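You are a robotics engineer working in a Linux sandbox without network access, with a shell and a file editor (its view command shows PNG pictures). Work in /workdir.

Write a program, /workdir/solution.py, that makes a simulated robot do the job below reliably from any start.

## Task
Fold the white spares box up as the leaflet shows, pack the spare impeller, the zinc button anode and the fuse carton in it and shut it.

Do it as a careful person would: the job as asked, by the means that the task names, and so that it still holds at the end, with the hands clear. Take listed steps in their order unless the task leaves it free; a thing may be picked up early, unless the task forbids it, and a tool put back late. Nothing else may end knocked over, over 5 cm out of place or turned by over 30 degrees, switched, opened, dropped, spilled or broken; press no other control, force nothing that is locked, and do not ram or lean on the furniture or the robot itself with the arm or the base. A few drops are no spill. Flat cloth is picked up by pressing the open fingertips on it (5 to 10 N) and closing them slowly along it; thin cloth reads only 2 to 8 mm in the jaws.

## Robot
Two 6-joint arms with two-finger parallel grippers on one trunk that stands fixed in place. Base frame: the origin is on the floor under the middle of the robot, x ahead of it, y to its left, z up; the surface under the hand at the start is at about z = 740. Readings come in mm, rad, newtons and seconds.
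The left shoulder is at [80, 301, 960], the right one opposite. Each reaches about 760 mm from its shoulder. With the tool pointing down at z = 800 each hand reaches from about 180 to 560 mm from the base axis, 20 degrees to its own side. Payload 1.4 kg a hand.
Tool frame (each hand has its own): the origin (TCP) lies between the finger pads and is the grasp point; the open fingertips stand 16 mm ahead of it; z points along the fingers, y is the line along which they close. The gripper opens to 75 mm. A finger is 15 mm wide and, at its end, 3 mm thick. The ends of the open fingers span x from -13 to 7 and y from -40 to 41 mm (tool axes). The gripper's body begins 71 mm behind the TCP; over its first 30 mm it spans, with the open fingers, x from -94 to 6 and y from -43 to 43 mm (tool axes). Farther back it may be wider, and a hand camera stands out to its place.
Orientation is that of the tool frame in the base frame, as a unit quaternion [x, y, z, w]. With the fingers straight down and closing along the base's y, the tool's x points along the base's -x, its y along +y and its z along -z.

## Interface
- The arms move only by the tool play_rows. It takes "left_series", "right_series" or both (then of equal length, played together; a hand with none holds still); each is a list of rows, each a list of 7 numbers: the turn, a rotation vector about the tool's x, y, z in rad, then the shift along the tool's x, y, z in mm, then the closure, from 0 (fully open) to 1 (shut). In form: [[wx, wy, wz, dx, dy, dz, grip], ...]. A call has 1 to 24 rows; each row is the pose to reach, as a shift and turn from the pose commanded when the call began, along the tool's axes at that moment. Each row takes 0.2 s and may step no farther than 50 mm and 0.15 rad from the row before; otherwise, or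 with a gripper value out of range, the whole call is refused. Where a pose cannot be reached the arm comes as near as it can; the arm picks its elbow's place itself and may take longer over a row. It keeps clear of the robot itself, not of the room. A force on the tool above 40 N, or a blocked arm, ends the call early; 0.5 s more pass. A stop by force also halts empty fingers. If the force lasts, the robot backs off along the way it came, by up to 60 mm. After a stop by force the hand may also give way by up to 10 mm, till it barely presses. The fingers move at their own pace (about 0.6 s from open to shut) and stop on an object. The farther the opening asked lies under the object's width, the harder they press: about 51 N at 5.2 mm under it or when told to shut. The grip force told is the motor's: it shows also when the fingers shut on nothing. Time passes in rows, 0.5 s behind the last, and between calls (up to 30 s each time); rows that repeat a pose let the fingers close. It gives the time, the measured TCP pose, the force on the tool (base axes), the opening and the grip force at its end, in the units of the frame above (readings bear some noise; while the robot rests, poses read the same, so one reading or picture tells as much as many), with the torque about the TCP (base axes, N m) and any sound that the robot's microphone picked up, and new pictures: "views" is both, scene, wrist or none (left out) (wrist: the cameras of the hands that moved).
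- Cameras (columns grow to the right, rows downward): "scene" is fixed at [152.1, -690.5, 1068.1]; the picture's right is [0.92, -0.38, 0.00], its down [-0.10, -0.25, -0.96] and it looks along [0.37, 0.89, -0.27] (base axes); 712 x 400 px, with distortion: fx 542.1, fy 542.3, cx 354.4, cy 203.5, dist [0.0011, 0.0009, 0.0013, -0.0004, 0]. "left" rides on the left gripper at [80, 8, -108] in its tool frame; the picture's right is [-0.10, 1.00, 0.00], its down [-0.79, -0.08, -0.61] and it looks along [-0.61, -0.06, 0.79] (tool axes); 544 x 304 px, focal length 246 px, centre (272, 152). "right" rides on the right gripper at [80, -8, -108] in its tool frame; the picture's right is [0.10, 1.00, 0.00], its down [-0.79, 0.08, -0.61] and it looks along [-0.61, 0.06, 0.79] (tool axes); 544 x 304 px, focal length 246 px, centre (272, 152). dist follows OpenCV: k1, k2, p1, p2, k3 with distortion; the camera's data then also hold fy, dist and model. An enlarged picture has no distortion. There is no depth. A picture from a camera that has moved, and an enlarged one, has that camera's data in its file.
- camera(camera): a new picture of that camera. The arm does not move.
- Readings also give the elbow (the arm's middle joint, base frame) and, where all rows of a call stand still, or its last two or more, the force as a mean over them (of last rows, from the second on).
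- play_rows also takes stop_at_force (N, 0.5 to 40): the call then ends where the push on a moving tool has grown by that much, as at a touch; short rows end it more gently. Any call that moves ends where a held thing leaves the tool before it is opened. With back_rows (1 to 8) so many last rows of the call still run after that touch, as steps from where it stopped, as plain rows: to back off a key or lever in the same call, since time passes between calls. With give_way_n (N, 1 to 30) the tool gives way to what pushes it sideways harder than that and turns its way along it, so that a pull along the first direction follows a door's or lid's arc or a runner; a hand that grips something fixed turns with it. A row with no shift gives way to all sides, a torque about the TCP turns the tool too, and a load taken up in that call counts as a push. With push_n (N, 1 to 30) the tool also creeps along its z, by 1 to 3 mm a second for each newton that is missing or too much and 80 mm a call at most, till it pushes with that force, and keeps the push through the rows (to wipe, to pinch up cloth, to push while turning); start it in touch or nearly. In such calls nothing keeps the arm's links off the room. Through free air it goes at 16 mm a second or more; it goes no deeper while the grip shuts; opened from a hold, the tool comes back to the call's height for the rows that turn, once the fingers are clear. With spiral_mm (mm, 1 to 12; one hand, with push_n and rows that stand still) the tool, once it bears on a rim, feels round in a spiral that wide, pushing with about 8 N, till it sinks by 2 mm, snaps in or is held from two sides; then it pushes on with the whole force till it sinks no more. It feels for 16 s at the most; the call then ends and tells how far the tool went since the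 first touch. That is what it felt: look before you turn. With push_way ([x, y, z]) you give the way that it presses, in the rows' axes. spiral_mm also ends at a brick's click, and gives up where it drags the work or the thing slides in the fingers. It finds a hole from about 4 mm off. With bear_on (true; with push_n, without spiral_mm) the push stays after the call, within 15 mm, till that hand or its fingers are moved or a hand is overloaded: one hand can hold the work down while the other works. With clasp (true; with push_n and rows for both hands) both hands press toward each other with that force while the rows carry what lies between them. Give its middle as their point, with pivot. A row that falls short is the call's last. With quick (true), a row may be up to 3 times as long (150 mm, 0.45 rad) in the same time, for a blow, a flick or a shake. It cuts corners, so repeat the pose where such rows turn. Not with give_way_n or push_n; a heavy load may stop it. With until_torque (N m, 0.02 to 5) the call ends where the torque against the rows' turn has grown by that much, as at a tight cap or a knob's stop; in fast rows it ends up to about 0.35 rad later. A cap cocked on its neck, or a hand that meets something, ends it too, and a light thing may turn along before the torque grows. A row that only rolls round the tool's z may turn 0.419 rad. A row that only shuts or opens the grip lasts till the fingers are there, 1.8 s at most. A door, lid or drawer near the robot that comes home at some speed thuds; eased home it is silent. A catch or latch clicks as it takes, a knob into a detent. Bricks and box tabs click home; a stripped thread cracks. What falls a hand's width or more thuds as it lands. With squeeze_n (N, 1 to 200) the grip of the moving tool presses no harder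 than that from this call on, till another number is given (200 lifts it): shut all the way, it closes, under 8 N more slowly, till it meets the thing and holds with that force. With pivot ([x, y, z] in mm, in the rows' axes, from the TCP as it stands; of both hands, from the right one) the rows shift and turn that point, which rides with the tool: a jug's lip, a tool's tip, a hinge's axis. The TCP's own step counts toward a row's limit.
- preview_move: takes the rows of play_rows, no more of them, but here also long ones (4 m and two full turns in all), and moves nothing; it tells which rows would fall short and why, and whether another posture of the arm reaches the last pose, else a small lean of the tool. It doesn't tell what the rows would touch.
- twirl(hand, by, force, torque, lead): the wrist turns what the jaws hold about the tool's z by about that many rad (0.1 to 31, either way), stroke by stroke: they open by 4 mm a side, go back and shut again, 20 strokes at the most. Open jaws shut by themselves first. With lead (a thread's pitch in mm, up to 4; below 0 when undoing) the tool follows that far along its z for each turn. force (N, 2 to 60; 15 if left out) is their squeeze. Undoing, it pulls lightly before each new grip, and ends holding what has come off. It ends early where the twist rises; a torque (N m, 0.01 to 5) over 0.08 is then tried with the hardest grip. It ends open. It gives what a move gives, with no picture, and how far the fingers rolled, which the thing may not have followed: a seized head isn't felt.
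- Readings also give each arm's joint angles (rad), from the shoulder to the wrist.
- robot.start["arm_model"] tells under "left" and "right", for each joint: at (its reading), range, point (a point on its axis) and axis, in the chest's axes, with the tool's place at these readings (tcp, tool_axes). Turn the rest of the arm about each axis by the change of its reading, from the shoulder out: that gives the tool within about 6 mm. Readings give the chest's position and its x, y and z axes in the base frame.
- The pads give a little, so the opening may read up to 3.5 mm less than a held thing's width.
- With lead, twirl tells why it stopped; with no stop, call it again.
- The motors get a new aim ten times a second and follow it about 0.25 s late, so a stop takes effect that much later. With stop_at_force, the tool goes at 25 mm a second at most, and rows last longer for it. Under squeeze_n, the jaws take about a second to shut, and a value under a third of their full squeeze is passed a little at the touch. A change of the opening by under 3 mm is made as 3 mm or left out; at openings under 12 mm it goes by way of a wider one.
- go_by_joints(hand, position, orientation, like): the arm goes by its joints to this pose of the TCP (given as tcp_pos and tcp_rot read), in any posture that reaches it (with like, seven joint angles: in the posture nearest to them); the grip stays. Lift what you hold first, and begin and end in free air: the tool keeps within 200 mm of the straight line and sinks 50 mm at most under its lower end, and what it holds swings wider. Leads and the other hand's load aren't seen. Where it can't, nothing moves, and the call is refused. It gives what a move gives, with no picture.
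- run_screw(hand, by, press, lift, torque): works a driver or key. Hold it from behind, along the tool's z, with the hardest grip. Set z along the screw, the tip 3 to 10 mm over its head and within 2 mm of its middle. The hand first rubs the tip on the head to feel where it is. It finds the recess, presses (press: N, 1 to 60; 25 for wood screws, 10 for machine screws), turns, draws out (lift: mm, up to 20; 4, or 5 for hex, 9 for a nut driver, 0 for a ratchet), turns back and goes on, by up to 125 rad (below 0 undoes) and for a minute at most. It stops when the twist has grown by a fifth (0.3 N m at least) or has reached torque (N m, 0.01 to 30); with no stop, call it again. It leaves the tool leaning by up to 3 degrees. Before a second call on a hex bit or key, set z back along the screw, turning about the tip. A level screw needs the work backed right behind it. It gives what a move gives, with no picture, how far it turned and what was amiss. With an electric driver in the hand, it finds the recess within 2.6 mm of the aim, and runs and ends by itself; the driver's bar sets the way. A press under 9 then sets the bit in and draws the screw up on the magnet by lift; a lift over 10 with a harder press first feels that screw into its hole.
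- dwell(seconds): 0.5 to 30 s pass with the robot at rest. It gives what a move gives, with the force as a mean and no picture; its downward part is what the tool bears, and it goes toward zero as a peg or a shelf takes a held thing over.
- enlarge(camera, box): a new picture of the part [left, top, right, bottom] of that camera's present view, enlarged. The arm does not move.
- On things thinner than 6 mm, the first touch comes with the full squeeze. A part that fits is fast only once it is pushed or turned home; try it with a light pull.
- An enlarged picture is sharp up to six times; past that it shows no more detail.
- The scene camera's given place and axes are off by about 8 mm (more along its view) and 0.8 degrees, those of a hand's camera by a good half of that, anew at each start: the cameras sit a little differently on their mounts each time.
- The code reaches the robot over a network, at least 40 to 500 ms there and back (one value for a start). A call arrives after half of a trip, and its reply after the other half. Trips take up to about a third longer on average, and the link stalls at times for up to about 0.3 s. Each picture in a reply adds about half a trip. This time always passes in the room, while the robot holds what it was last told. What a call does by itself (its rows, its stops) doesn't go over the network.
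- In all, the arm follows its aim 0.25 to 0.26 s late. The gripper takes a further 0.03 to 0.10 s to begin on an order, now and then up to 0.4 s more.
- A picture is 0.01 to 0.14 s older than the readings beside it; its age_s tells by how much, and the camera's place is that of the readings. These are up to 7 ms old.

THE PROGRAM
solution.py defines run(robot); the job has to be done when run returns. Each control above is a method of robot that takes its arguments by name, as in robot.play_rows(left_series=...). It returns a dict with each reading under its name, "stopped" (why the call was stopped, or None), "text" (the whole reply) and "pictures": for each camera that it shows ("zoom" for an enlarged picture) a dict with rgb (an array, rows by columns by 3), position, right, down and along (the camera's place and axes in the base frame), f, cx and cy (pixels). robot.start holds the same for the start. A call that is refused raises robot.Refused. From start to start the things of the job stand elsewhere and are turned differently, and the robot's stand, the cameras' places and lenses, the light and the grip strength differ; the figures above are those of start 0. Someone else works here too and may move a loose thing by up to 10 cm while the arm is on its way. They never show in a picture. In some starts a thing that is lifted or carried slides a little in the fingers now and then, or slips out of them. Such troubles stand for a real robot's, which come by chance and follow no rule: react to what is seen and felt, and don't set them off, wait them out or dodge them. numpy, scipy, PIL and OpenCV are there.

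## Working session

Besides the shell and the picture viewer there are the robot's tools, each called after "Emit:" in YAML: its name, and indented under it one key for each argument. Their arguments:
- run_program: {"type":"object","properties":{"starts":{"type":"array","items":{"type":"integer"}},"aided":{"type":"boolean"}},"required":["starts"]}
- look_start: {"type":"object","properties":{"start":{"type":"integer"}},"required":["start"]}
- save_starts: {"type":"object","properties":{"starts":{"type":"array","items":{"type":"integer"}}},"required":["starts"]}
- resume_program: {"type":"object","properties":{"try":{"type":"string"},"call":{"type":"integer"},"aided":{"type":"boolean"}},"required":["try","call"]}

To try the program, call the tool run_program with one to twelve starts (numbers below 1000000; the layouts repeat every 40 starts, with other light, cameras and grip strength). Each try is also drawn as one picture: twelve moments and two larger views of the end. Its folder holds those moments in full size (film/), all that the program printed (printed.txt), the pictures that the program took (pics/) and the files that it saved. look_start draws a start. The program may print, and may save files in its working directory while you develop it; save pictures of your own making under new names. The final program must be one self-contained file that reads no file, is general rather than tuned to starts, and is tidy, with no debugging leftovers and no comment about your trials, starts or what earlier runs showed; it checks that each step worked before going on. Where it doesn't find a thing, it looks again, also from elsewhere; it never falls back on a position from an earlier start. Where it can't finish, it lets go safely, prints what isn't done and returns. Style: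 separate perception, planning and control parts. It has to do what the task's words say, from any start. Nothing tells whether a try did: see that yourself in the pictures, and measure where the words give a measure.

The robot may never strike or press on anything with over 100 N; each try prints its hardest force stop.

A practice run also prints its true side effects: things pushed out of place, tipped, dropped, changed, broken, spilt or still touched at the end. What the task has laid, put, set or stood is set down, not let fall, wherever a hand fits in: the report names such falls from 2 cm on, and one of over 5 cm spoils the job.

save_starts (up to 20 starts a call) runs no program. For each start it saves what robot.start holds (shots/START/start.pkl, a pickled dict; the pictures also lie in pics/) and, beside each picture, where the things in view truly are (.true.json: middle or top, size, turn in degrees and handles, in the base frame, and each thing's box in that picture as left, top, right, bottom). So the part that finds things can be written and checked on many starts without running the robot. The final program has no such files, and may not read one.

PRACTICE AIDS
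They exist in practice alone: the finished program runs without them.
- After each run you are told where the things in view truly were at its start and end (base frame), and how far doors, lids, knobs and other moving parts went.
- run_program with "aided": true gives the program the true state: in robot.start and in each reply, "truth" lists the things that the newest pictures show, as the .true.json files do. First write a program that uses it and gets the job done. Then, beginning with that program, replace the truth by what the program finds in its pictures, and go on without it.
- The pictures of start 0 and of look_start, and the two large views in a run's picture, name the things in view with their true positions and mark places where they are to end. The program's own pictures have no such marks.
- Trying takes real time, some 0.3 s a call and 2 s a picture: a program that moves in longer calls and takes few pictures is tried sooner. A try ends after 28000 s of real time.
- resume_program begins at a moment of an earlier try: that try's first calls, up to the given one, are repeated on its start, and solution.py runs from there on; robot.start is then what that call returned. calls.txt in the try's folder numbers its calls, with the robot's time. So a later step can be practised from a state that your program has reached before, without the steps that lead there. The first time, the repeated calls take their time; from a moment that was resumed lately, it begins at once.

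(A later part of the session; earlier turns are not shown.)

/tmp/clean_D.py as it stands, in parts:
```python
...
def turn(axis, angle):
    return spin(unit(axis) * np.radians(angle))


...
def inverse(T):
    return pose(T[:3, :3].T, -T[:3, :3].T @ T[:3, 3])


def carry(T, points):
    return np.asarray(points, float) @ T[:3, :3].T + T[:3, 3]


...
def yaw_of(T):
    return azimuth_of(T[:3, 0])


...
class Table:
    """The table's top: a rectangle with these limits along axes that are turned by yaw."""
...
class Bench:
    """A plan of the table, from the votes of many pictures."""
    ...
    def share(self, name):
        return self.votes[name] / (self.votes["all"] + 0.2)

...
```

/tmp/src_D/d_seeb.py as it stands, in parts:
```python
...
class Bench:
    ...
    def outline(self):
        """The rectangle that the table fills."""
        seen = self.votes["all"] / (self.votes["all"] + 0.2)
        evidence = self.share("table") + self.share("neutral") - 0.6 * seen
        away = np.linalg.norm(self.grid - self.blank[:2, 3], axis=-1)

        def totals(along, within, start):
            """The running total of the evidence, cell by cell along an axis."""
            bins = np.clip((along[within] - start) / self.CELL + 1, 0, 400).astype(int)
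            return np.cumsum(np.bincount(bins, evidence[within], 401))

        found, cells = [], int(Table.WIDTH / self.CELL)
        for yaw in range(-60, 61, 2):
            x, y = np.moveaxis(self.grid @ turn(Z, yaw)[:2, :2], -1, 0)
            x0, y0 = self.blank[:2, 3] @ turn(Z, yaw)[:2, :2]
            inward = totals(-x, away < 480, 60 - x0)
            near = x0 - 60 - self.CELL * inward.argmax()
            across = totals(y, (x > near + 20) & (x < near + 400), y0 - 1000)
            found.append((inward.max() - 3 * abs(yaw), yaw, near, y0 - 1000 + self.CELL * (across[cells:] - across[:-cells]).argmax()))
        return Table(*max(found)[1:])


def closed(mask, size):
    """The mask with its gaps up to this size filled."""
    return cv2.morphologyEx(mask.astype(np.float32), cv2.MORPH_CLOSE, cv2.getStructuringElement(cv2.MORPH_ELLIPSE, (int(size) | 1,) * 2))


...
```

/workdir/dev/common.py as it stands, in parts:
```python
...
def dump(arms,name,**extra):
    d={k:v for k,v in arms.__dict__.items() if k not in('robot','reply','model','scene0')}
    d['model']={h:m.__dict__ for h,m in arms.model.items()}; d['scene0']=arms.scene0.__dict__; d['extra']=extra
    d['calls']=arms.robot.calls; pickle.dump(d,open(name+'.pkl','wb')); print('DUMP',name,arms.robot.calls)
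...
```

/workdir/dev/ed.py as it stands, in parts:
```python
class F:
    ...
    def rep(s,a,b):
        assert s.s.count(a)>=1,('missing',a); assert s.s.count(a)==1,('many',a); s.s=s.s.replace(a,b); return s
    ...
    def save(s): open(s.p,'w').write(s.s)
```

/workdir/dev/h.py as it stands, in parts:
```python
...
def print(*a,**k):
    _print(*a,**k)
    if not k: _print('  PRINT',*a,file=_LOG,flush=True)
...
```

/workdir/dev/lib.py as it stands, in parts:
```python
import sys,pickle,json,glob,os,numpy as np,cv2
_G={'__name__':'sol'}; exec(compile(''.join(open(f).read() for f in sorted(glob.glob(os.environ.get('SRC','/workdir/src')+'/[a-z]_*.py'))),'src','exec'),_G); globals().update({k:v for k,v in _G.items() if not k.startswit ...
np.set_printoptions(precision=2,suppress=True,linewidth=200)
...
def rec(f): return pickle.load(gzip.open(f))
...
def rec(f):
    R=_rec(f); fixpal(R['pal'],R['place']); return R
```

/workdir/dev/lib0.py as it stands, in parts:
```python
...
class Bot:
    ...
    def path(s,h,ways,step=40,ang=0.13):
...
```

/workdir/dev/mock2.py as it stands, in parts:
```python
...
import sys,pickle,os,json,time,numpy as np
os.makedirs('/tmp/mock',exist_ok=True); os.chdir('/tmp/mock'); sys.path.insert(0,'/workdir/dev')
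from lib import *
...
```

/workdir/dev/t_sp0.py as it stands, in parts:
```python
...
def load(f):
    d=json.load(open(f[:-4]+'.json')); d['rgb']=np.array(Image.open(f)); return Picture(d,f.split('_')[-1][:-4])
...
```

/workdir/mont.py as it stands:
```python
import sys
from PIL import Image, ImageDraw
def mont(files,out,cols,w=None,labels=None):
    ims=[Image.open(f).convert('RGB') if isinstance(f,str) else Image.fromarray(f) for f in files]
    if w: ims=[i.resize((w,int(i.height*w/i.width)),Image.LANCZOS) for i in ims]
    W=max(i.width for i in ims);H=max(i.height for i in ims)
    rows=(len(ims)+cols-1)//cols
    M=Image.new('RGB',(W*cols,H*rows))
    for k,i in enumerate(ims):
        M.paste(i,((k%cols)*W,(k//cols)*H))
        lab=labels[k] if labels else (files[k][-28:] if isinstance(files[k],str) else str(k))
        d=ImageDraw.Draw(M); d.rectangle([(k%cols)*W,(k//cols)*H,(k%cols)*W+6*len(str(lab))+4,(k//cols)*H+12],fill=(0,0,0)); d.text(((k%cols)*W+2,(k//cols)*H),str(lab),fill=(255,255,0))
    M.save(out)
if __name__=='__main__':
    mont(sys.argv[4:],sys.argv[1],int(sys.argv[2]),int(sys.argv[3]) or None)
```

View /tmp/m1.png

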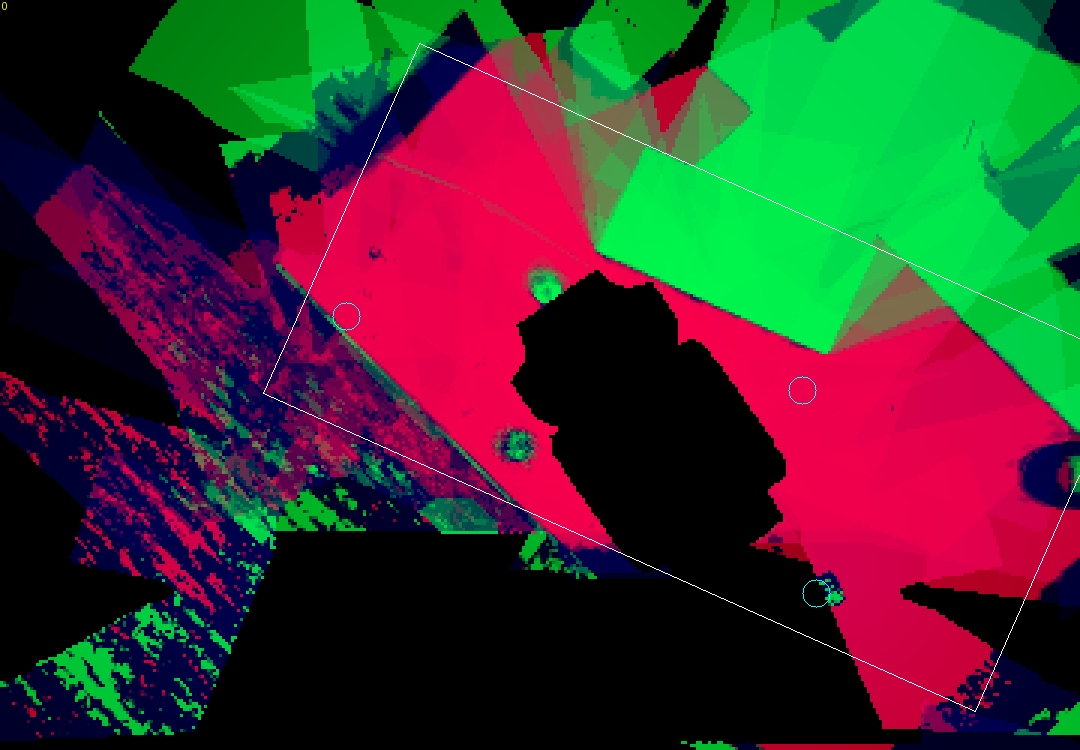

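View /tmp/m2.png

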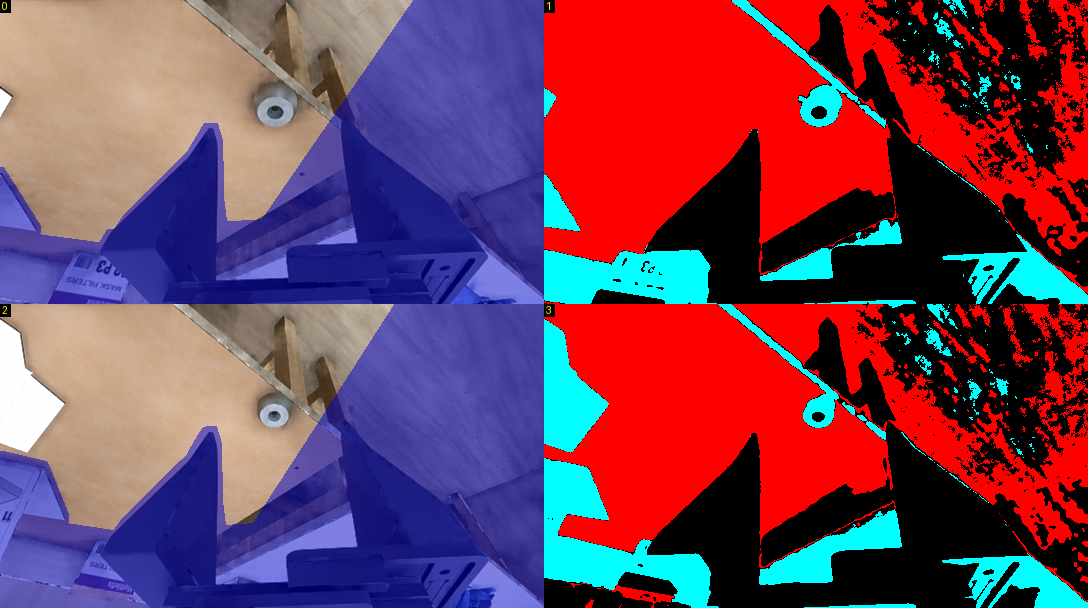

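```bash
cd /workdir; cat > /tmp/a2.py <<'E'
import sys,re; sys.path.insert(0,'/workdir/dev'); sys.path.insert(0,'/workdir')
from lib import *
out={}
for f in sorted(glob.glob('/workdir/runs/*/stage00.pkl.gz')):
    run=f.split('/')[-2]
    if int(run[:3])<88: continue
    try:
        j=pickle.load(gzip.open(f))[0]
        out[run]=dict(blank=j.bench.blank,votes={k:v.astype(np.float16) for k,v in j.bench.votes.items()},table=(yaw_of(j.table.place),*j.table.low),leaflet=j.leaflet)
    except Exception as e: print(run,repr(e)[:80])
pickle.dump(out,open('/tmp/benches.pkl','wb')); print(len(out))
by={}
for r,v in out.items(): by.setdefault(int(r.split('start')[1])%40,[]).append((r[:3],)+tuple(int(round(x)) for x in v['table']))
for k in sorted(by): print(k,by[k])
E
time python3 /tmp/a2.py
```

```text
104
0 [('097', 0, 184, -503), ('103', 0, 175, -502), ('113', 0, 180, -500)]
1 [('090', 0, 172, -600), ('097', 0, 171, -596), ('111', 2, 166, -611)]
2 [('097', 0, 222, -551), ('113', 0, 228, -551)]
3 [('090', 0, 231, -558), ('100', 0, 227, -559), ('111', 0, 235, -559), ('113', 0, 234, -558)]
4 [('097', 0, 167, -603)]
5 [('097', 0, 213, -607)]
6 [('097', 0, 152, -649), ('111', 0, 158, -648)]
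7 [('092', 0, 152, -596), ('100', 2, 155, -613), ('103', 2, 154, -609)]
8 [('092', 0, 238, -694), ('100', 0, 234, -699), ('111', 0, 238, -694)]
9 [('092', 0, 154, -551), ('100', 0, 156, -551), ('103', 0, 151, -551), ('111', 0, 152, -552), ('113', 0, 156, -553)]
10 [('097', 0, 169, -695)]
11 [('098', 0, 176, -602), ('111', 0, 179, -603)]
12 [('090', 0, 223, -697), ('100', 0, 232, -704), ('106', 0, 227, -703)]
13 [('098', 0, 328, -602), ('106', 0, 330, -607)]
14 [('092', 2, 153, -506), ('100', 2, 152, -513), ('111', 2, 153, -506)]
15 [('092', 0, 160, -607), ('100', 0, 155, -596), ('111', 0, 151, -600), ('113', 0, 162, -596)]
16 [('092', 0, 222, -501), ('103', 0, 210, -505), ('113', 0, 227, -501)]
17 [('092', 0, 178, -652), ('103', 0, 172, -652), ('106', 0, 179, -653), ('113', 0, 174, -652)]
18 [('090', 0, 165, -605), ('100', 0, 164, -609)]
19 [('097', 0, 172, -648)]
20 [('090', 0, 174, -500), ('100', 0, 170, -498), ('106', 0, 171, -505)]
21 [('092', 0, 331, -546), ('103', 0, 333, -545), ('111', 0, 329, -547), ('113', 0, 332, -546)]
22 [('092', 0, 223, -696), ('103', 0, 221, -694)]
23 [('090', 0, 274, -703), ('097', 0, 274, -702), ('106', 0, 275, -700)]
24 [('097', 0, 278, -508), ('103', 0, 276, -502)]
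25 [('098', 0, 227, -557)]
26 [('097', 0, 269, -549), ('111', 0, 268, -550)]
27 [('098', 0, 178, -549), ('113', 0, 178, -549)]
28 [('098', 0, 148, -696), ('106', 0, 155, -697), ('113', 0, 153, -692)]
29 [('097', -34, 178, -634), ('100', -42, 138, -580), ('103', -44, 132, -560), ('106', -44, 126, -561), ('111', -44, 126, -561), ('113', -44, 125, -563), ('115', -24, 171, -722)]
30 [('098', 0, 234, -603)]
31 [('098', 0, 177, -546), ('106', 0, 173, -549)]
32 [('098', 0, 176, -702), ('106', 0, 176, -696)]
33 [('092', 0, 234, -551), ('103', 0, 226, -552)]
34 [('090', 0, 288, -600), ('100', 0, 284, -596), ('103', 0, 284, -596), ('106', 0, 277, -595)]
35 [('098', 0, 221, -653), ('106', 0, 220, -653), ('113', 0, 215, -659)]
36 [('098', 0, 266, -659), ('111', 0, 265, -652)]
37 [('098', 0, 276, -696)]
38 [('090', 0, 227, -560), ('100', 0, 232, -560), ('106', 0, 220, -559)]
39 [('090', 2, 222, -712), ('092', 0, 227, -699), ('103', 0, 224, -698)]
real	0m3.282s
user	0m2.941s
sys	0m0.440s
```

```bash
cd /workdir; cat > /tmp/a3.py <<'E'
import sys,re; sys.path.insert(0,'/workdir/dev'); sys.path.insert(0,'/workdir')
from lib import *
D=pickle.load(open('/tmp/benches.pkl','rb'))
by={}
for r,v in D.items(): by.setdefault(int(r.split('start')[1])%40,[]).append(v['table'])
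ref={k:np.median(v,0) for k,v in by.items()}; ref[29]=np.array([-45,125,-555.])
for k in ref:
    if k!=29: ref[k][0]=0
def bench(v):
    b=Bench(v['blank']); b.votes={k:x.astype(np.float32) for k,x in v['votes'].items()}; return b
def outline(self,ev,band,prior):
    away = np.linalg.norm(self.grid - self.blank[:2, 3], axis=-1)
    seen = self.votes["all"] / (self.votes["all"] + 0.2)
    evidence = self.share("table") + self.share("neutral") - 0.6 * seen
    E=ev(self,seen)
    def totals(E,along, within, start):
        bins = np.clip((along[within] - start) / self.CELL + 1, 0, 400).astype(int)
        return np.cumsum(np.bincount(bins, E[within], 401))
    found, cells = [], int(Table.WIDTH / self.CELL)
    for yaw in range(-60, 61, 2):
        x, y = np.moveaxis(self.grid @ turn(Z, yaw)[:2, :2], -1, 0)
        x0, y0 = self.blank[:2, 3] @ turn(Z, yaw)[:2, :2]
        inward = totals(E,-x, away < band, 60 - x0)
        near = x0 - 60 - self.CELL * inward.argmax()
        across = totals(evidence,y, (x > near + 20) & (x < near + 400), y0 - 1000)
        found.append((inward.max() - prior * abs(yaw), yaw, near, y0 - 1000 + self.CELL * (across[cells:] - across[:-cells]).argmax()))
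    found.sort(reverse=True); other=next(f for f in found if abs(f[1]-found[0][1])>8)
    return np.array(found[0][1:]),found[0][0]-other[0]
def old(s,seen): return s.share("table")+s.share("neutral")-0.6*seen
def thr(t): return lambda s,seen: s.share("table")+s.share("neutral")-t*seen
def op(k,t):
    def f(s,seen):
        miss=seen-s.share("table")-s.share("neutral")
        miss=cv2.morphologyEx(miss,cv2.MORPH_CLOSE,np.ones((k,k),np.uint8))
        return (1-t)*seen-np.minimum(miss,seen)
    return f
def sq(k,t):
    def f(s,seen):
        miss=1-(s.votes["table"]+s.votes["neutral"]+1e-3)/(s.votes['all']+1e-3)
        miss=cv2.morphologyEx(miss,cv2.MORPH_CLOSE,np.ones((k,k),np.uint8))
        return seen*(0.5-np.clip(miss/t,0,1))
    return f
V={'old':(old,480,3),'t.75':(thr(.75),480,3),'op5.7':(op(5,.7),480,3),'sq5.3':(sq(5,.3),480,3),'sq5.5':(sq(5,.5),480,3),'sq3.4':(sq(3,.4),480,3),'sq5.3/600':(sq(5,.3),600,3),'sq5.5/600':(sq(5,.5),600,3)}
for n in sys.argv[1:] or V:
    errs=[];s29=[]
    for r,v in D.items():
        k=int(r.split('start')[1])%40
        t,m=outline(bench(v),*V[n]); e=t-ref[k]
        if k==29: s29.append((*t.round().astype(int).tolist(),int(m)))
        else: errs.append((*e,m))
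    errs=np.array(errs)
    print(n,'max|yaw|',np.abs(errs[:,0]).max(),'n yaw',(errs[:,0]!=0).sum(),'near',np.percentile(errs[:,1],[0,5,50,95,100]).round(),'side',np.abs(errs[:,2]).max().round(),'margin',errs[:,3].min().round(),'\n    ',s29,flush=True)
E
(timeout 200 python3 /tmp/a3.py old t.75 op5.7 sq5.3 > /tmp/o1.txt &  timeout 200 python3 /tmp/a3.py sq5.5 sq3.4 sq5.3/600 sq5.5/600 > /tmp/o2.txt; wait); cat /tmp/o1.txt /tmp/o2.txt
```

```text
old max|yaw| 2.0 n yaw 7 near [-12.  -5.   0.   4.   5.] side 13.0 margin 53.0 
     [(-34, 178, -634, 29), (-42, 138, -580, 25), (-44, 132, -560, 38), (-44, 126, -561, 45), (-44, 126, -561, 59), (-44, 125, -563, 63), (-24, 171, -722, 36)]
t.75 max|yaw| 2.0 n yaw 5 near [-7. -2.  0.  6.  8.] side 13.0 margin 73.0 
     [(-34, 188, -639, 87), (-36, 179, -623, 52), (-36, 180, -615, 28), (-44, 131, -561, 27), (-44, 126, -561, 44), (-44, 130, -563, 46), (-32, 184, -652, 38)]
op5.7 max|yaw| 2.0 n yaw 4 near [-7. -2.  1.  6. 10.] side 13.0 margin 64.0 
     [(-34, 188, -639, 69), (-36, 174, -623, 41), (-44, 132, -560, 12), (-42, 142, -573, 45), (-44, 126, -561, 46), (-44, 130, -563, 52), (-34, 179, -640, 45)]
sq5.3 max|yaw| 4.0 n yaw 8 near [-7. -3.  2.  8. 25.] side 18.0 margin 92.0 
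     [(-40, 153, -591, 31), (-44, 131, -568, 48), (-46, 125, -553, 49), (-42, 142, -573, 53), (-44, 131, -561, 65), (-44, 130, -563, 88), (-44, 132, -567, 36)]
sq5.5 max|yaw| 2.0 n yaw 8 near [-7. -3.  1.  7. 15.] side 18.0 margin 136.0 
     [(-40, 153, -591, 29), (-44, 131, -568, 46), (-46, 120, -553, 69), (-44, 131, -561, 45), (-44, 126, -561, 70), (-46, 118, -551, 65), (-42, 139, -579, 40)]
sq3.4 max|yaw| 2.0 n yaw 7 near [-7. -3.  1.  7. 10.] side 13.0 margin 109.0 
     [(-44, 131, -566, 11), (-44, 131, -568, 52), (-46, 120, -553, 73), (-44, 131, -561, 65), (-44, 131, -561, 82), (-44, 130, -563, 87), (-44, 132, -567, 30)]
sq5.3/600 max|yaw| 2.0 n yaw 13 near [-7. -4.  1.  7. 15.] side 18.0 margin 178.0 
     [(-44, 131, -566, 120), (-44, 131, -568, 149), (-46, 125, -553, 76), (-44, 131, -561, 127), (-44, 131, -561, 163), (-44, 130, -563, 189), (-44, 132, -567, 149)]
sq5.5/600 max|yaw| 2.0 n yaw 13 near [-7. -4.  0.  6.  9.] side 18.0 margin 170.0 
     [(-44, 131, -566, 120), (-44, 131, -568, 149), (-46, 120, -553, 134), (-44, 131, -561, 145), (-44, 131, -561, 173), (-44, 130, -563, 188), (-44, 132, -567, 133)]
```

```bash
cd /workdir; python3 - <<'E'
import sys; sys.path.insert(0,'dev')
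from ed import F
F('src/d_seeb.py').rep('''        """The rectangle that the table fills."""
        seen = self.votes["all"] / (self.votes["all"] + 0.2)
        evidence = self.share("table") + self.share("neutral") - 0.6 * seen
        away = np.linalg.norm(self.grid - self.blank[:2, 3], axis=-1)

        def totals(along, within, start):
''','''        """The rectangle that the table fills. The floor in front of it may have its colour too, but only in patches."""
        seen, fitting = self.votes["all"] / (self.votes["all"] + 0.2), self.share("table") + self.share("neutral")
        flaws = closed((seen - fitting) / (seen + 0.005), 5)
        away = np.linalg.norm(self.grid - self.blank[:2, 3], axis=-1)

        def totals(evidence, along, within, start):
''').rep('''inward = totals(-x, away < 480, 60 - x0)''','''inward = totals(seen * (0.5 - np.clip(2 * flaws, 0, 1)), -x, away < 600, 60 - x0)''').rep('''across = totals(y, (x >''','''across = totals(fitting - 0.6 * seen, y, (x >''').save()
E
cat > /tmp/a4.py <<'E'
import sys,re; sys.path.insert(0,'/workdir/dev'); sys.path.insert(0,'/workdir')
from lib import *
D=pickle.load(open('/tmp/benches.pkl','rb'))
by={}
for r,v in D.items():
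    b=Bench(v['blank']); b.votes={k:x.astype(np.float32) for k,x in v['votes'].items()}; t=b.outline()
    new=np.r_[yaw_of(t.place),t.low]; old=Table(*v['table'])
    edge=carry(old.place,[(old.low[0],y,0) for y in np.linspace(old.low[1],old.high[1],5)]); edge=edge[np.linalg.norm(edge[:,:2],axis=1)<700]
    d=np.abs(carry(inverse(t.place),edge)[:,0]-t.low[0]).max()
    by.setdefault(int(r.split('start')[1])%40,[]).append((*new.round().astype(int).tolist(),f'd{d:.0f}'))
for k in sorted(by): print(k,by[k])
E
python3 /tmp/a4.py
```

```text
0 [(0, 184, -503, 'd0'), (0, 180, -502, 'd5'), (0, 180, -500, 'd0')]
1 [(0, 172, -600, 'd0'), (0, 171, -596, 'd0'), (0, 171, -596, 'd18')]
2 [(0, 227, -551, 'd5'), (0, 228, -551, 'd0')]
3 [(0, 231, -558, 'd0'), (0, 227, -559, 'd0'), (0, 235, -559, 'd0'), (0, 234, -558, 'd0')]
4 [(0, 172, -603, 'd5')]
5 [(0, 213, -607, 'd0')]
6 [(0, 147, -649, 'd5'), (0, 153, -648, 'd5')]
7 [(2, 147, -612, 'd18'), (2, 150, -613, 'd5'), (2, 149, -609, 'd5')]
8 [(0, 238, -694, 'd0'), (0, 234, -699, 'd0'), (0, 238, -694, 'd0')]
9 [(2, 153, -565, 'd19'), (2, 161, -569, 'd24'), (2, 151, -565, 'd19'), (2, 152, -565, 'd19'), (2, 156, -566, 'd19')]
10 [(0, 169, -695, 'd0')]
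11 [(0, 176, -602, 'd0'), (0, 184, -603, 'd5')]
12 [(0, 228, -697, 'd5'), (0, 232, -704, 'd0'), (0, 227, -703, 'd0')]
13 [(0, 328, -602, 'd0'), (0, 330, -607, 'd0')]
14 [(2, 153, -506, 'd0'), (2, 152, -513, 'd0'), (2, 153, -506, 'd0')]
15 [(0, 155, -607, 'd5'), (0, 155, -596, 'd0'), (0, 151, -600, 'd0'), (0, 162, -596, 'd0')]
16 [(0, 222, -501, 'd0'), (0, 210, -505, 'd0'), (0, 227, -501, 'd0')]
17 [(0, 178, -652, 'd0'), (0, 177, -652, 'd5'), (0, 179, -653, 'd0'), (0, 179, -652, 'd5')]
18 [(0, 165, -605, 'd0'), (0, 164, -609, 'd0')]
19 [(0, 172, -648, 'd0')]
20 [(0, 174, -500, 'd0'), (0, 175, -498, 'd5'), (0, 171, -505, 'd0')]
21 [(0, 331, -546, 'd0'), (0, 333, -545, 'd0'), (0, 329, -547, 'd0'), (0, 332, -546, 'd0')]
22 [(0, 228, -696, 'd5'), (0, 221, -694, 'd0')]
23 [(0, 274, -703, 'd0'), (0, 279, -697, 'd5'), (0, 275, -700, 'd0')]
24 [(0, 283, -508, 'd5'), (0, 276, -502, 'd0')]
25 [(0, 227, -557, 'd0')]
26 [(0, 274, -549, 'd5'), (0, 268, -550, 'd0')]
27 [(0, 178, -549, 'd0'), (0, 178, -549, 'd0')]
28 [(0, 148, -696, 'd0'), (2, 151, -707, 'd26'), (0, 153, -692, 'd0')]
29 [(-44, 131, -566, 'd155'), (-44, 131, -568, 'd26'), (-46, 120, -553, 'd31'), (-44, 131, -561, 'd5'), (-44, 131, -561, 'd5'), (-44, 130, -563, 'd5'), (-44, 132, -567, 'd170')]
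30 [(0, 234, -603, 'd0')]
31 [(0, 177, -546, 'd0'), (0, 178, -549, 'd5')]
32 [(0, 176, -702, 'd0'), (0, 181, -696, 'd5')]
33 [(0, 234, -551, 'd0'), (0, 226, -552, 'd0')]
34 [(0, 288, -600, 'd0'), (0, 284, -596, 'd0'), (0, 284, -596, 'd0'), (0, 282, -595, 'd5')]
35 [(0, 221, -653, 'd0'), (0, 220, -653, 'd0'), (0, 220, -659, 'd5')]
36 [(0, 266, -659, 'd0'), (0, 265, -652, 'd0')]
37 [(0, 281, -696, 'd5')]
38 [(0, 227, -560, 'd0'), (0, 232, -560, 'd0'), (0, 225, -559, 'd5')]
39 [(0, 227, -691, 'd25'), (0, 227, -699, 'd0'), (0, 224, -698, 'd0')]
```

```bash
cd /workdir; cat > /tmp/a5.py <<'E'
import sys,re; sys.path.insert(0,'/workdir/dev'); sys.path.insert(0,'/workdir')
from lib import *
from mont import mont
D=pickle.load(open('/tmp/benches.pkl','rb'))
def plan(b,tables):
    im=np.dstack([b.share('table'),b.share('neutral'),np.clip(b.votes['all'],0,1)*0.3]); im=(np.clip(im,0,1)*255).astype(np.uint8)
    im=cv2.resize(im,None,fx=3,fy=3,interpolation=cv2.INTER_NEAREST)
    P=lambda p:tuple(int(v) for v in (((np.array(p[:2])-b.LOW)/b.CELL+0.5)*3)[::-1])
    for table,col in zip(tables,((255,255,255),(255,255,0))):
        c=[carry(table.place,[x,y,0]) for x,y in ((table.low[0],table.low[1]),(table.low[0],table.high[1]),(table.high[0],table.high[1]),(table.high[0],table.low[1]))]
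        cv2.polylines(im,[np.array([P(p) for p in c])],True,col,1)
    return im[::-1,::-1][100:650].copy()
ims=[];L=[]
for r in sys.argv[1:]:
    v=D[r]; b=Bench(v['blank']); b.votes={k:x.astype(np.float32) for k,x in v['votes'].items()}
    ims.append(plan(b,[Table(*v['table']),b.outline()])); L.append(r)
mont(ims,'/tmp/m1.png',2,960,L)
E
python3 /tmp/a5.py 113_start529 103_start407 106_start468 115_start1029 2>&1 | tail -1; python3 -c "
import pickle;D=pickle.load(open('/tmp/benches.pkl','rb'));print([r for r in D if int(r.split('start')[1])%40 in(7,14,28)])"
```

```text
['092_start207', '092_start214', '098_start308', '100_start327', '100_start334', '103_start407', '106_start468', '111_start494', '113_start548']
```

View /tmp/m1.png

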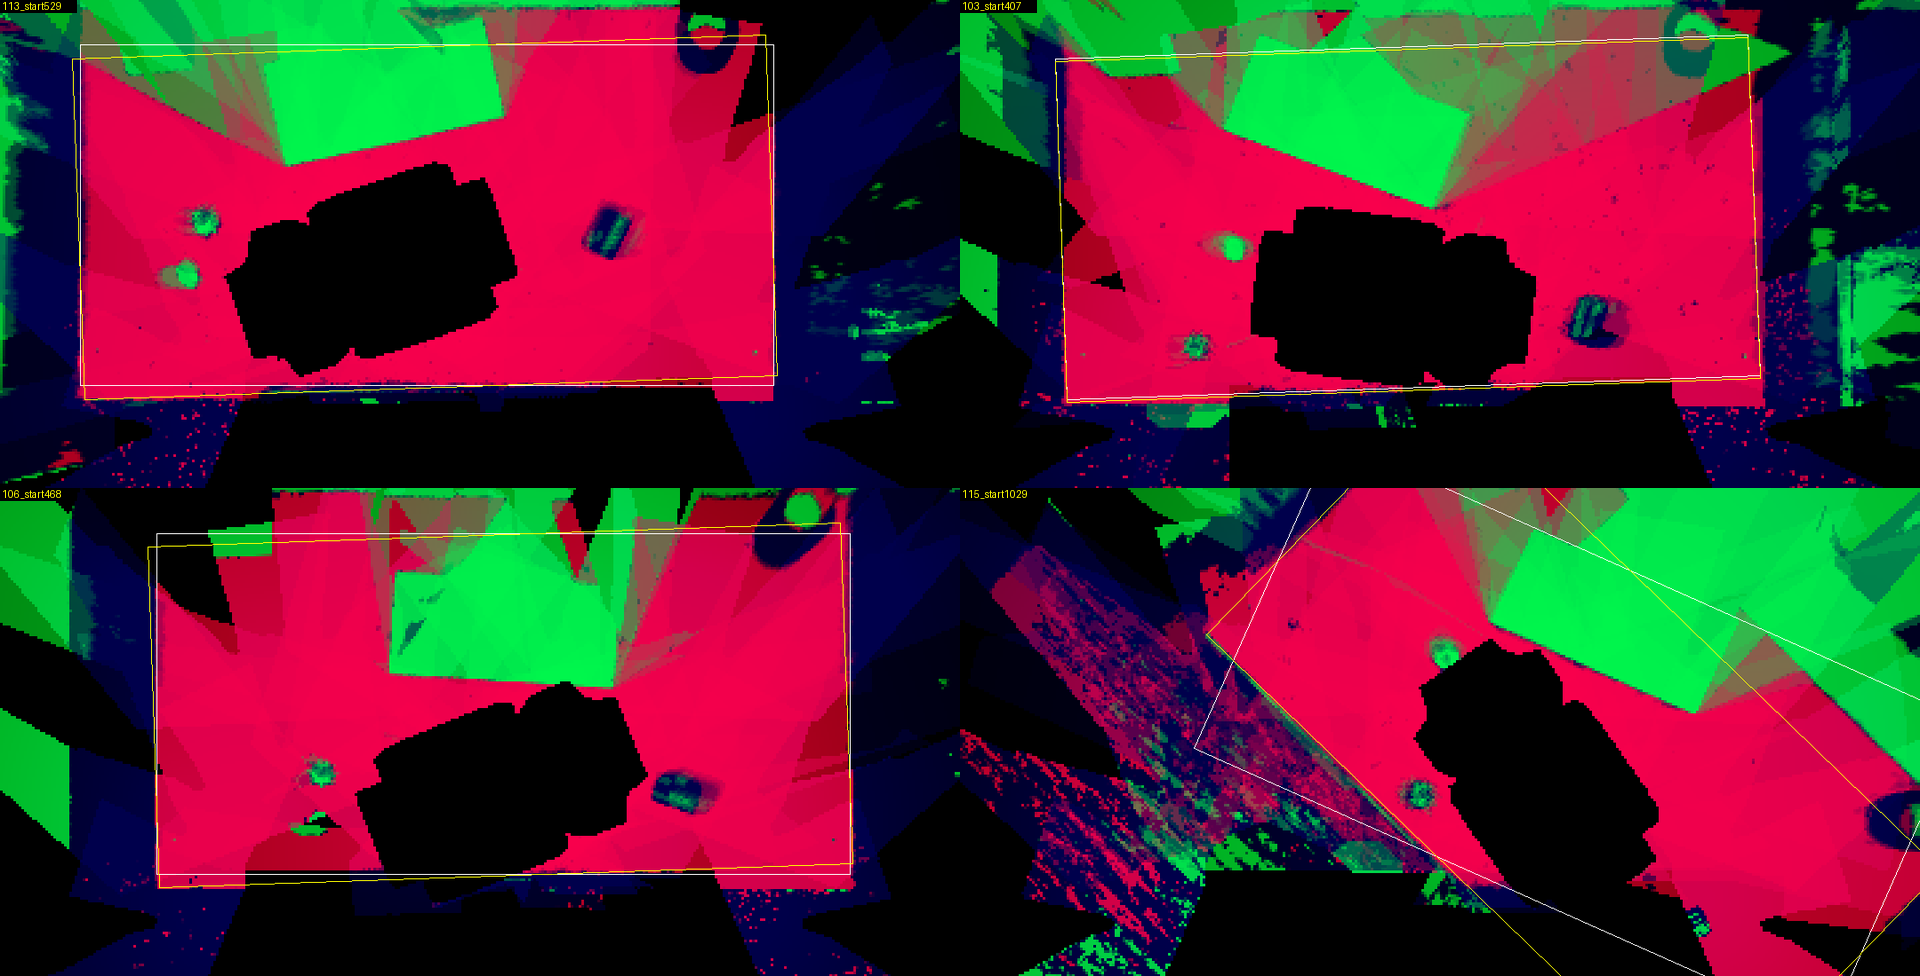

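```bash
cd /workdir; for p in 5 7; do rm -rf /tmp/s$p; cp -r src /tmp/s$p; sed -i "s/inward.max() - 3 \* abs(yaw)/inward.max() - $p * abs(yaw)/" /tmp/s$p/d_seeb.py; (SRC=/tmp/s$p python3 /tmp/a4.py | grep -E "\((2|-[0-9]+|4), " > /tmp/o$p.txt) & done; wait; tail -n 20 /tmp/o5.txt /tmp/o7.txt
```

```text
==> /tmp/o5.txt <==
7 [(2, 147, -612, 'd18'), (2, 150, -613, 'd5'), (2, 149, -609, 'd5')]
9 [(2, 153, -565, 'd19'), (2, 161, -569, 'd24'), (0, 151, -551, 'd0'), (2, 152, -565, 'd19'), (2, 156, -566, 'd19')]
14 [(2, 153, -506, 'd0'), (2, 152, -513, 'd0'), (2, 153, -506, 'd0')]
29 [(-44, 131, -566, 'd155'), (-44, 131, -568, 'd26'), (-46, 120, -553, 'd31'), (-44, 131, -561, 'd5'), (-44, 131, -561, 'd5'), (-44, 130, -563, 'd5'), (-44, 132, -567, 'd170')]

==> /tmp/o7.txt <==
7 [(2, 147, -612, 'd18'), (2, 150, -613, 'd5'), (2, 149, -609, 'd5')]
9 [(2, 153, -565, 'd19'), (2, 161, -569, 'd24'), (0, 151, -551, 'd0'), (2, 152, -565, 'd19'), (2, 156, -566, 'd19')]
14 [(2, 153, -506, 'd0'), (2, 152, -513, 'd0'), (2, 153, -506, 'd0')]
29 [(-44, 131, -566, 'd155'), (-44, 131, -568, 'd26'), (-46, 120, -553, 'd31'), (-44, 131, -561, 'd5'), (-44, 131, -561, 'd5'), (-44, 130, -563, 'd5'), (-44, 132, -567, 'd170')]
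```

```bash
cd /workdir; for s in 537 522; do echo == $s; sed -n '/STAGE 16/,$p' runs/113_start$s/log.txt | cut -c1-200 | head -90; done
```

```text
== 537
STAGE 16 pack the impeller call 398 clock 1236 01:54:25
  look 402 l1 (400,-120,-6.7) mis 0.89 d0.8  [4s] err(-1.1,-1.7,-0.3) 
  spares 405 l impeller(542,397,0.0) err[2.4 0.9]
  spares 411 l
  spares 413 l
  spares 415 l impeller(616,335,0.0) err[ 3.4 -0.2]
  spares 418 l impeller(617,335,0.0) err[ 4.9 -0.2]
   felt table 420 [-1.2 -0.2 -0.5] [ 1.  -0.  -5.1]
  grasp impeller 421 ('left', '(612,335,-176.4)', 20, '->', '(360,-138,83.3)', 48.4)
   low_route impeller 43 rows len 872 top 120 [13s]
  PRINT A try failed, as INJECTED impeller at [252.   80.4] uvz [-170.4 -182.    86.1]
  look 429 l1 (401,-120,-5.9) mis 0.88 d0.8  [2s] err(0.1,-1.1,0.5) 
  spares 431 l impeller(252,130,0.0) err[ 1.1 -2.8]
  spares 433 l impeller(252,134,0.0) err[0.1 1.2]
  spares 435 l impeller(252,132,0.0) err[ 0.6 -0.8]
  spares 443 r impeller(256,136,0.0) err[4.1 3.2]
   felt table 445 [3.5 0.7 1.6] [-1.1 -0.1 -3.9]
  grasp impeller 446 ('right', '(254,133,-114.0)', 0, '->', '(361,-139,-95.9)', 49.6)
   low_route impeller 21 rows len 356 top 105 [15s]
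  glance 454 mis 5.00 [156.9  39.7]
  look 464 r4 (477,-213,-65.9) mis 5.14 d0.4  [22s] err(3.7,144.3,-58.6) b:21/31 w+:83/89 tilt31
  PRINT A try failed, as the box is not to be made out
  look 483 l4 (487,-232,-54.6) mis 3.98 d0.5  [23s] err(15.5,125.2,-47.1) flap:74/70 bE-:91/87 w-:76/90 tilt31
  PRINT A try failed, as the box is not to be made out
  look 502 l4 (489,-232,-54.1) mis 4.08 d0.5  [23s] err(17.3,125.2,-46.6) b:37/31 flap:74/70 w-:74/90 tilt31
  PRINT A try failed, as the box is not to be made out
  look 521 l4 (487,-233,-54.5) mis 4.04 d0.5  [23s] err(15.8,124.4,-47.0) b:36/31 flap:74/70 bE+:91/86 bE-:91/87 w-:77/90 tilt31
  PRINT A try failed, as the box is not to be made out
  look 540 l4 (486,-234,-54.5) mis 4.12 d0.5  [23s] err(15.4,123.0,-47.0) b:36/31 flap:74/70 w-:74/90 tilt31
  PRINT A try failed, as the box is not to be made out
  PRINT FAILED pack the impeller 540 Trouble('all tries have failed')
FAILED pack the impeller Traceback (most recent call last):
  File "solution.py", line 3203, in run
    log(f"STAGE {k} {what} call {r.calls} clock {job.arms.reply['clock']:.0f} {time.strftime('%H:%M:%S')}"); job.persist(action,TRIES)
                                                                                                             ~~~~~~~~~~~^^^^^^^^^^^^^^
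  File "solution.py", line 2723, in persist
    raise Trouble("all tries have failed")
sol.Trouble: all tries have failed

== 522
STAGE 16 pack the impeller call 393 clock 1198 01:53:08
  look 398 r1 (403,105,-174.0) mis 1.06 d0.8  [4s] err(1.4,-0.6,0.1) 
  spares 401 l impeller(514,460,0.0) err[3.4 1. ]
  spares 408 l impeller(515,462,0.0) err[4.9 3.5]
   felt table 410 [-3.3  4.  -1. ] [ 0.  -0.2 -3.6]
  grasp impeller 411 ('left', '(513,462,-160.6)', 0, '->', '(363,124,96.0)', 48.4)
   low_route impeller 18 rows len 406 top 120 [9s]
  glance 420 mis 0.80 [1.1 0. ]
  look 424 l1 (404,104,-174.2) mis 1.05 d0.7  [2s] err(-0.7,1.0,-0.2) 
  saved 16 424
STAGE 17 pack the anode call 424 clock 1286 01:54:26
  spares 427 l anode(378,534,0.0) err[2.6 4.8]
  spares 432 l anode(378,531,0.0) err[3.1 2.3]
   felt table 434 [-0.7  2.1  0.7] [ 0.1 -0.4 -5.2]
  grasp anode 435 ('left', '(375,529,-143.7)', 0, '->', '(442,131,95.8)', 46.8)
   low_route anode 21 rows len 460 top 90 [9s]
  PRINT A try failed, as INJECTED anode at [353.7 242.3] uvz [-36.6 143.   87.2]
  look 443 l1 (404,105,-174.5) mis 0.76 d0.8  [2s] err(0.1,-0.1,-0.5) 
  spares 446 l anode(331,266,0.0) err[-0.6  2.5]
  spares 448 l anode(332,262,0.0) err[ 0.4 -1.5]
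  spares 452 l anode(426,242,0.0) err[0.3 0.2]
  spares 454 l anode(428,240,0.0) err[ 1.8 -1.8]
  spares 458 l anode(427,244,0.0) err[1.3 1.7]
   felt table 460 [-4.6 -0.  -2. ] [ 0.4 -0.4 -4.1]
  grasp anode 461 ('left', '(427,241,-89.3)', 0, '->', '(441,132,95.5)', 46.8)
   low_route anode 28 rows len 292 top 105 [11s]
  glance 470 mis 0.84 [1.8 0.6]
  look 474 l1 (403,107,-174.2) mis 0.74 d0.7  [2s] err(-0.0,-2.1,-0.2) 
  saved 17 474
STAGE 18 pack the carton call 474 clock 1408 01:56:57
  spares 477 r carton(501,-442,114.0) err[-1.5 -2. ]
  spares 484 r carton(505,-440,117.0) err[ 2.5 -0.5]
   felt table 486 [-1.4  0.6 -0.3] [ 0.5 -0.6 -5.3]
  grasp carton 487 ('right', '(503,-436,117.0)', 20, '->', '(405,76,-174.2)', 45.6)
   low_route carton 35 rows len 780 top 210 [12s]
  PRINT A try failed, as INJECTED carton at [302.6 -19.6] uvz [-113.1 -115.6  155.9]
  look 498 l1 (406,102,-174.7) mis 0.94 d0.8  [2s] err(-2.2,2.6,-0.7) 
  spares 500 l
  spares 502 l
  grasp carton 502 None
  script hold_front 502-509 w8.4
   hold reads [-2.   0.3  7.7] -> [-2.   0.3  7.7] push [ 0.  0. -8.]
  look 513 r1 (448,158,179.6) mis 1.36 d0.9  [4s] err(4.1,-0.9,0.1) in:90/94 lid:28/20
  spares 518 l carton(308,-3,107.3) err[ 4.7 -5.5]
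  spares 525 r carton(301,7,90.8) err[-2.3  4.5]
  spares 529 l carton(308,-2,110.2) err[ 4.7 -4.5]
  spares 534 r carton(294,13,109.5) err[-9.3 10.5]
  spares 538 l carton(308,-2,112.5) err[ 4.7 -4.5]
  spares 545 r carton(293,14,111.0) err[-10.3  11.5]
  spares 549 l carton(310,-4,114.0) err[ 6.7 -6. ]
  grasp carton 549 None
  script slide_spare 549-556 w0.0
  look 558 l1 (452,159,179.3) mis 0.78 d0.9  [2s] err(0.7,-2.2,-0.2) top:90/86 lid:28/20
  script hold_front 558-565 w8.8
   hold reads [1.9 0.3 7.7] -> [1.9 0.3 7.7] push [ 0.  0. -8.]
  look 569 r1 (400,106,-174.2) mis 1.13 d0.8  [4s] err(0.7,-2.9,-0.2) top:90/86 in:90/94 b:4/8 lid:29/20
  spares 574 l
  grasp carton 574 None
  script hold_front 574-581 w8.4
   hold reads [0.7 0.5 8.4] -> [0.7 0.5 8.4] push [ 0.  0. -8.]
  look 584 r1 (453,159,179.7) mis 0.79 d0.9  [2s] err(2.8,-1.3,0.2) top:90/86 in:90/94 lid:24/20
  spares 588 l carton(305,3,107.3) err[ 4.7 -4.5]
  spares 595 r carton(292,20,111.8) err[-8.3 12. ]
  spares 599 l carton(305,1,111.0) err[ 4.7 -6.5]
  spares 606 r carton(291,18,108.0) err[-9.3 11. ]
  spares 610 l carton(305,2,111.0) err[ 4.7 -5.5]
  spares 615 r carton(290,18,108.0) err[-10.3  10.5]
  spares 619 l carton(305,2,111.8) err[ 4.7 -6. ]
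  spares 626 r carton(292,22,112.5) err[-8.3 14.5]
  spares 630 l carton(305,2,111.0) err[ 4.7 -6. ]
  spares 637 r carton(292,18,108.0) err[-8.8 10. ]
  spares 641 l carton(305,1,111.0) err[ 4.7 -6.5]
  PRINT A try failed, as the carton does not show clearly
  look 644 l1 (456,161,179.5) mis 0.82 d0.9  [2s] err(0.5,-3.1,-0.1) top:90/85 in:90/94
  script hold_front 644-651 w8.8
   hold reads [ 1.9 -0.5  7.7] -> [ 1.9 -0.5  7.7] push [ 0.  0. -8.]
  look 655 r1 (401,105,-173.7) mis 1.03 d0.8  [2s] err(0.4,-2.5,0.3) top:90/86 in:90/95 b:3/8 lid:27/20
  spares 660 l
  grasp carton 660 None
  script hold_front 660-666 w8.8
   hold reads [0.2 0.7 7.9] -> [0.2 0.7 7.9] push [ 0.  0. -8.]
  look 670 r1 (453,159,179.7) mis 1.01 d0.9  [2s] err(2.2,-1.4,0.3) top:90/85 in:90/96
  spares 675 l carton(305,2,106.5) err[ 4.7 -5. ]
  spares 680 r carton(291,18,109.5) err[-9.3 11. ]
  spares 684 l carton(306,2,112.5) err[ 5.7 -5.5]
  spares 691 r carton(291,16,107.3) err[-9.3  8.5]
  spares 695 l carton(306,2,112.5) err[ 5.2 -5.5]
  spares 700 r carton(290,18,106.5) err[-10.8  10.5]
  spares 704 l carton(306,1,112.5) err[ 5.2 -6.5]
  spares 711 r carton(290,18,108.8) err[-9.8 10.5]
```

```bash
cd /workdir; R=runs/113_start537; ls $R/pics/*.png | xargs -n1 basename | awk -F_ '$1>=455 && $1<=520' | tr '\n' ' '; cat > /tmp/a6.py <<'E'
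import sys,re; sys.path.insert(0,'/workdir/dev'); sys.path.insert(0,'/workdir')
from lib import *
from mont import mont
R='/workdir/runs/113_start537/'
S=pickle.load(open(R+'sent.pkl','rb'))
for c,H,o in S:
    if 428<=c<=460:
        for h in o:
            at,goal,f,w,push,wf=H[h]; print(c,h,at[:3,3].round(),'z',at[:3,2].round(2),'x',at[:3,0].round(2),'lag',(at-goal)[:3,3].round(),'w',w,'F',wf)
ims=[];L=[]
for f in sorted(glob.glob(R+'look04[2-6]*')+glob.glob(R+'spare04[3-6]*'),key=lambda f:f[-11:]):
    r=rec(f)
    for p in (r['pics'][::-1] if 'pics' in r else [r['pic']]): ims.append(p.rgb); L.append(f[-16:])
mont(ims,'/tmp/m1.png',4,480,L)
E
python3 /tmp/a6.py; grep -n -E "^(44[0-9]|45[0-9]) " $R/calls.txt | cut -d: -f2 | tr '\n' ';'
```

```text
455_left.png 459_left.png 462_left.png 468_left.png 470_left.png 472_left.png 475_left.png 487_left.png 489_left.png 491_left.png 493_left.png 501_right.png 513_right.png 517_right.png 519_right.png 430 left [258.  58. 886.] z [-0.39  0.15 -0.91] x [-0.84  0.34  0.42] lag [-0. -1. -0.] w 74.7 F [-1.1  1.3  0.4]
432 left [233. 154. 884.] z [-0.13  0.12 -0.98] x [-0.74  0.65  0.17] lag [ 1. -0.  0.] w 74.7 F [ 0.2 -0.7  0.5]
434 left [258. 129. 887.] z [-0.14  0.4  -0.91] x [-0.3   0.86  0.42] lag [-0. -1. -0.] w 74.7 F [-0.4  0.4 -0.7]
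436 left [ 224.  496. 1034.] z [ 0.09  0.09 -0.99] x [-0.57 -0.81 -0.12] lag [1. 0. 0.] w 74.7 F [ 0.6 -0.3  0.3]
437 right [ 495. -131. 1185.] z [ 0.78  0.17 -0.6 ] x [-0.58 -0.18 -0.8 ] lag [0. 4. 2.] w 74.8 F [-3.4 -1.2 -5.4]
438 right [249. 132. 822.] z [ 0.01  0.01 -1.  ] x [-0.39 -0.92 -0.01] lag [-2.  3.  0.] w 74.8 F [-1.6 -2.9 -0.1]
440 right [249. 131. 821.] z [-0.    0.01 -1.  ] x [-0.39 -0.92 -0.  ] lag [-2.  2. -1.] w 74.8 F [0.6 0.  0.1]
441 right [251. 128. 821.] z [-0.01 -0.   -1.  ] x [-0.41 -0.91  0.01] lag [ 0. -1. -1.] w 74.8 F [-0.1  0.9  0.2]
442 right [250. 128. 820.] z [-0.01 -0.01 -1.  ] x [-0.41 -0.91  0.01] lag [-1. -1. -2.] w 74.8 F [-1.  -1.7  0.3]
444 right [255. 134. 786.] z [ 0.    0.01 -1.  ] x [-0.42 -0.91 -0.01] lag [1. 0. 1.] w 74.8 F [-1.  -2.1  1.5]
445 right [258. 134. 759.] z [ 0.02  0.01 -1.  ] x [-0.42 -0.91 -0.01] lag [3. 1. 2.] w 74.8 F [-1.3 -3.7  4.8]
446 right [255. 132. 763.] z [ 0.01  0.   -1.  ] x [-0.41 -0.91 -0.  ] lag [ 1. -0.  3.] w 49.6 F [-1.4 -3.2 -0.1]
447 right [256. 134. 795.] z [ 0.01  0.01 -1.  ] x [-0.41 -0.91 -0.01] lag [2. 1. 2.] w 48.4 F [-1.  -2.  -1.5]
448 right [ 358. -139.  822.] z [-0.  0. -1.] x [-0.11 -0.99 -0.  ] lag [-3. -1. -3.] w 48.3 F [ 0.1 -0.3  1.8]
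449 right [ 358. -139.  822.] z [-0.  0. -1.] x [-0.11 -0.99 -0.  ] lag [-3. -1. -3.] w 48.3 F [-0.7 -0.2 -0.5]
450 right [ 358. -139.  822.] z [-0.    0.01 -1.  ] x [-0.11 -0.99 -0.01] lag [-3. -1. -3.] w 48.3 F [0.5 0.6 0.3]
451 right [ 359. -140.  823.] z [-0.01  0.   -1.  ] x [-0.11 -0.99  0.  ] lag [-2. -2. -2.] w 48.3 F [-0.5 -0.2 -0.9]
452 right [ 361. -138.  824.] z [-0.  0. -1.] x [-0.1  -0.99 -0.  ] lag [ 0.  0. -1.] w 48.3 F [-2.4 -1.  -0.6]
453 right [ 361. -138.  824.] z [-0.  0. -1.] x [-0.1  -0.99 -0.  ] lag [-0.  1. -1.] w 48.3 F [-0.1 -0.2 -0.4]
455 right [ 362. -138.  761.] z [ 0.   -0.01 -1.  ] x [-0.1  -0.99  0.01] lag [1. 1. 1.] w 48.3 F [0.  0.8 1.2]
456 right [ 365. -139.  843.] z [ 0.01 -0.   -1.  ] x [-0.1  -0.99  0.  ] lag [ 4. -0.  6.] w 58.3 F [ 0.3  1.  -1. ]
457 right [ 344. -105.  884.] z [ 0.03  0.05 -1.  ] x [-0.83 -0.56 -0.05] lag [ 3. -2.  6.] w 75.0 F [-0.4 -0.8 -1. ]
459 right [ 404. -131.  855.] z [-0.18 -0.12 -0.98] x [-0.81 -0.54  0.22] lag [ 2. -2.  5.] w 75.0 F [-1.3 -0.4  0.2]
440 1357.1 s play_rows;441 1358.3 s play_rows;442 1359.4 s play_rows;443 1359.7 s camera;444 1361.9 s play_rows;445 1364.3 s play_rows;446 1372.4 s play_rows;447 1389.7 s play_rows;448 1394.7 s play_rows;449 1397.0 s play_rows;450 1398.7 s play_rows;451 1399.8 s play_rows;452 1401.0 s play_rows;453 1402.2 s play_rows;454 1402.5 s camera;455 1407.6 s play_rows;456 1410.4 s play_rows;457 1414.0 s play_rows;458 1414.3 s camera;459 1419.4 s play_rows;
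```

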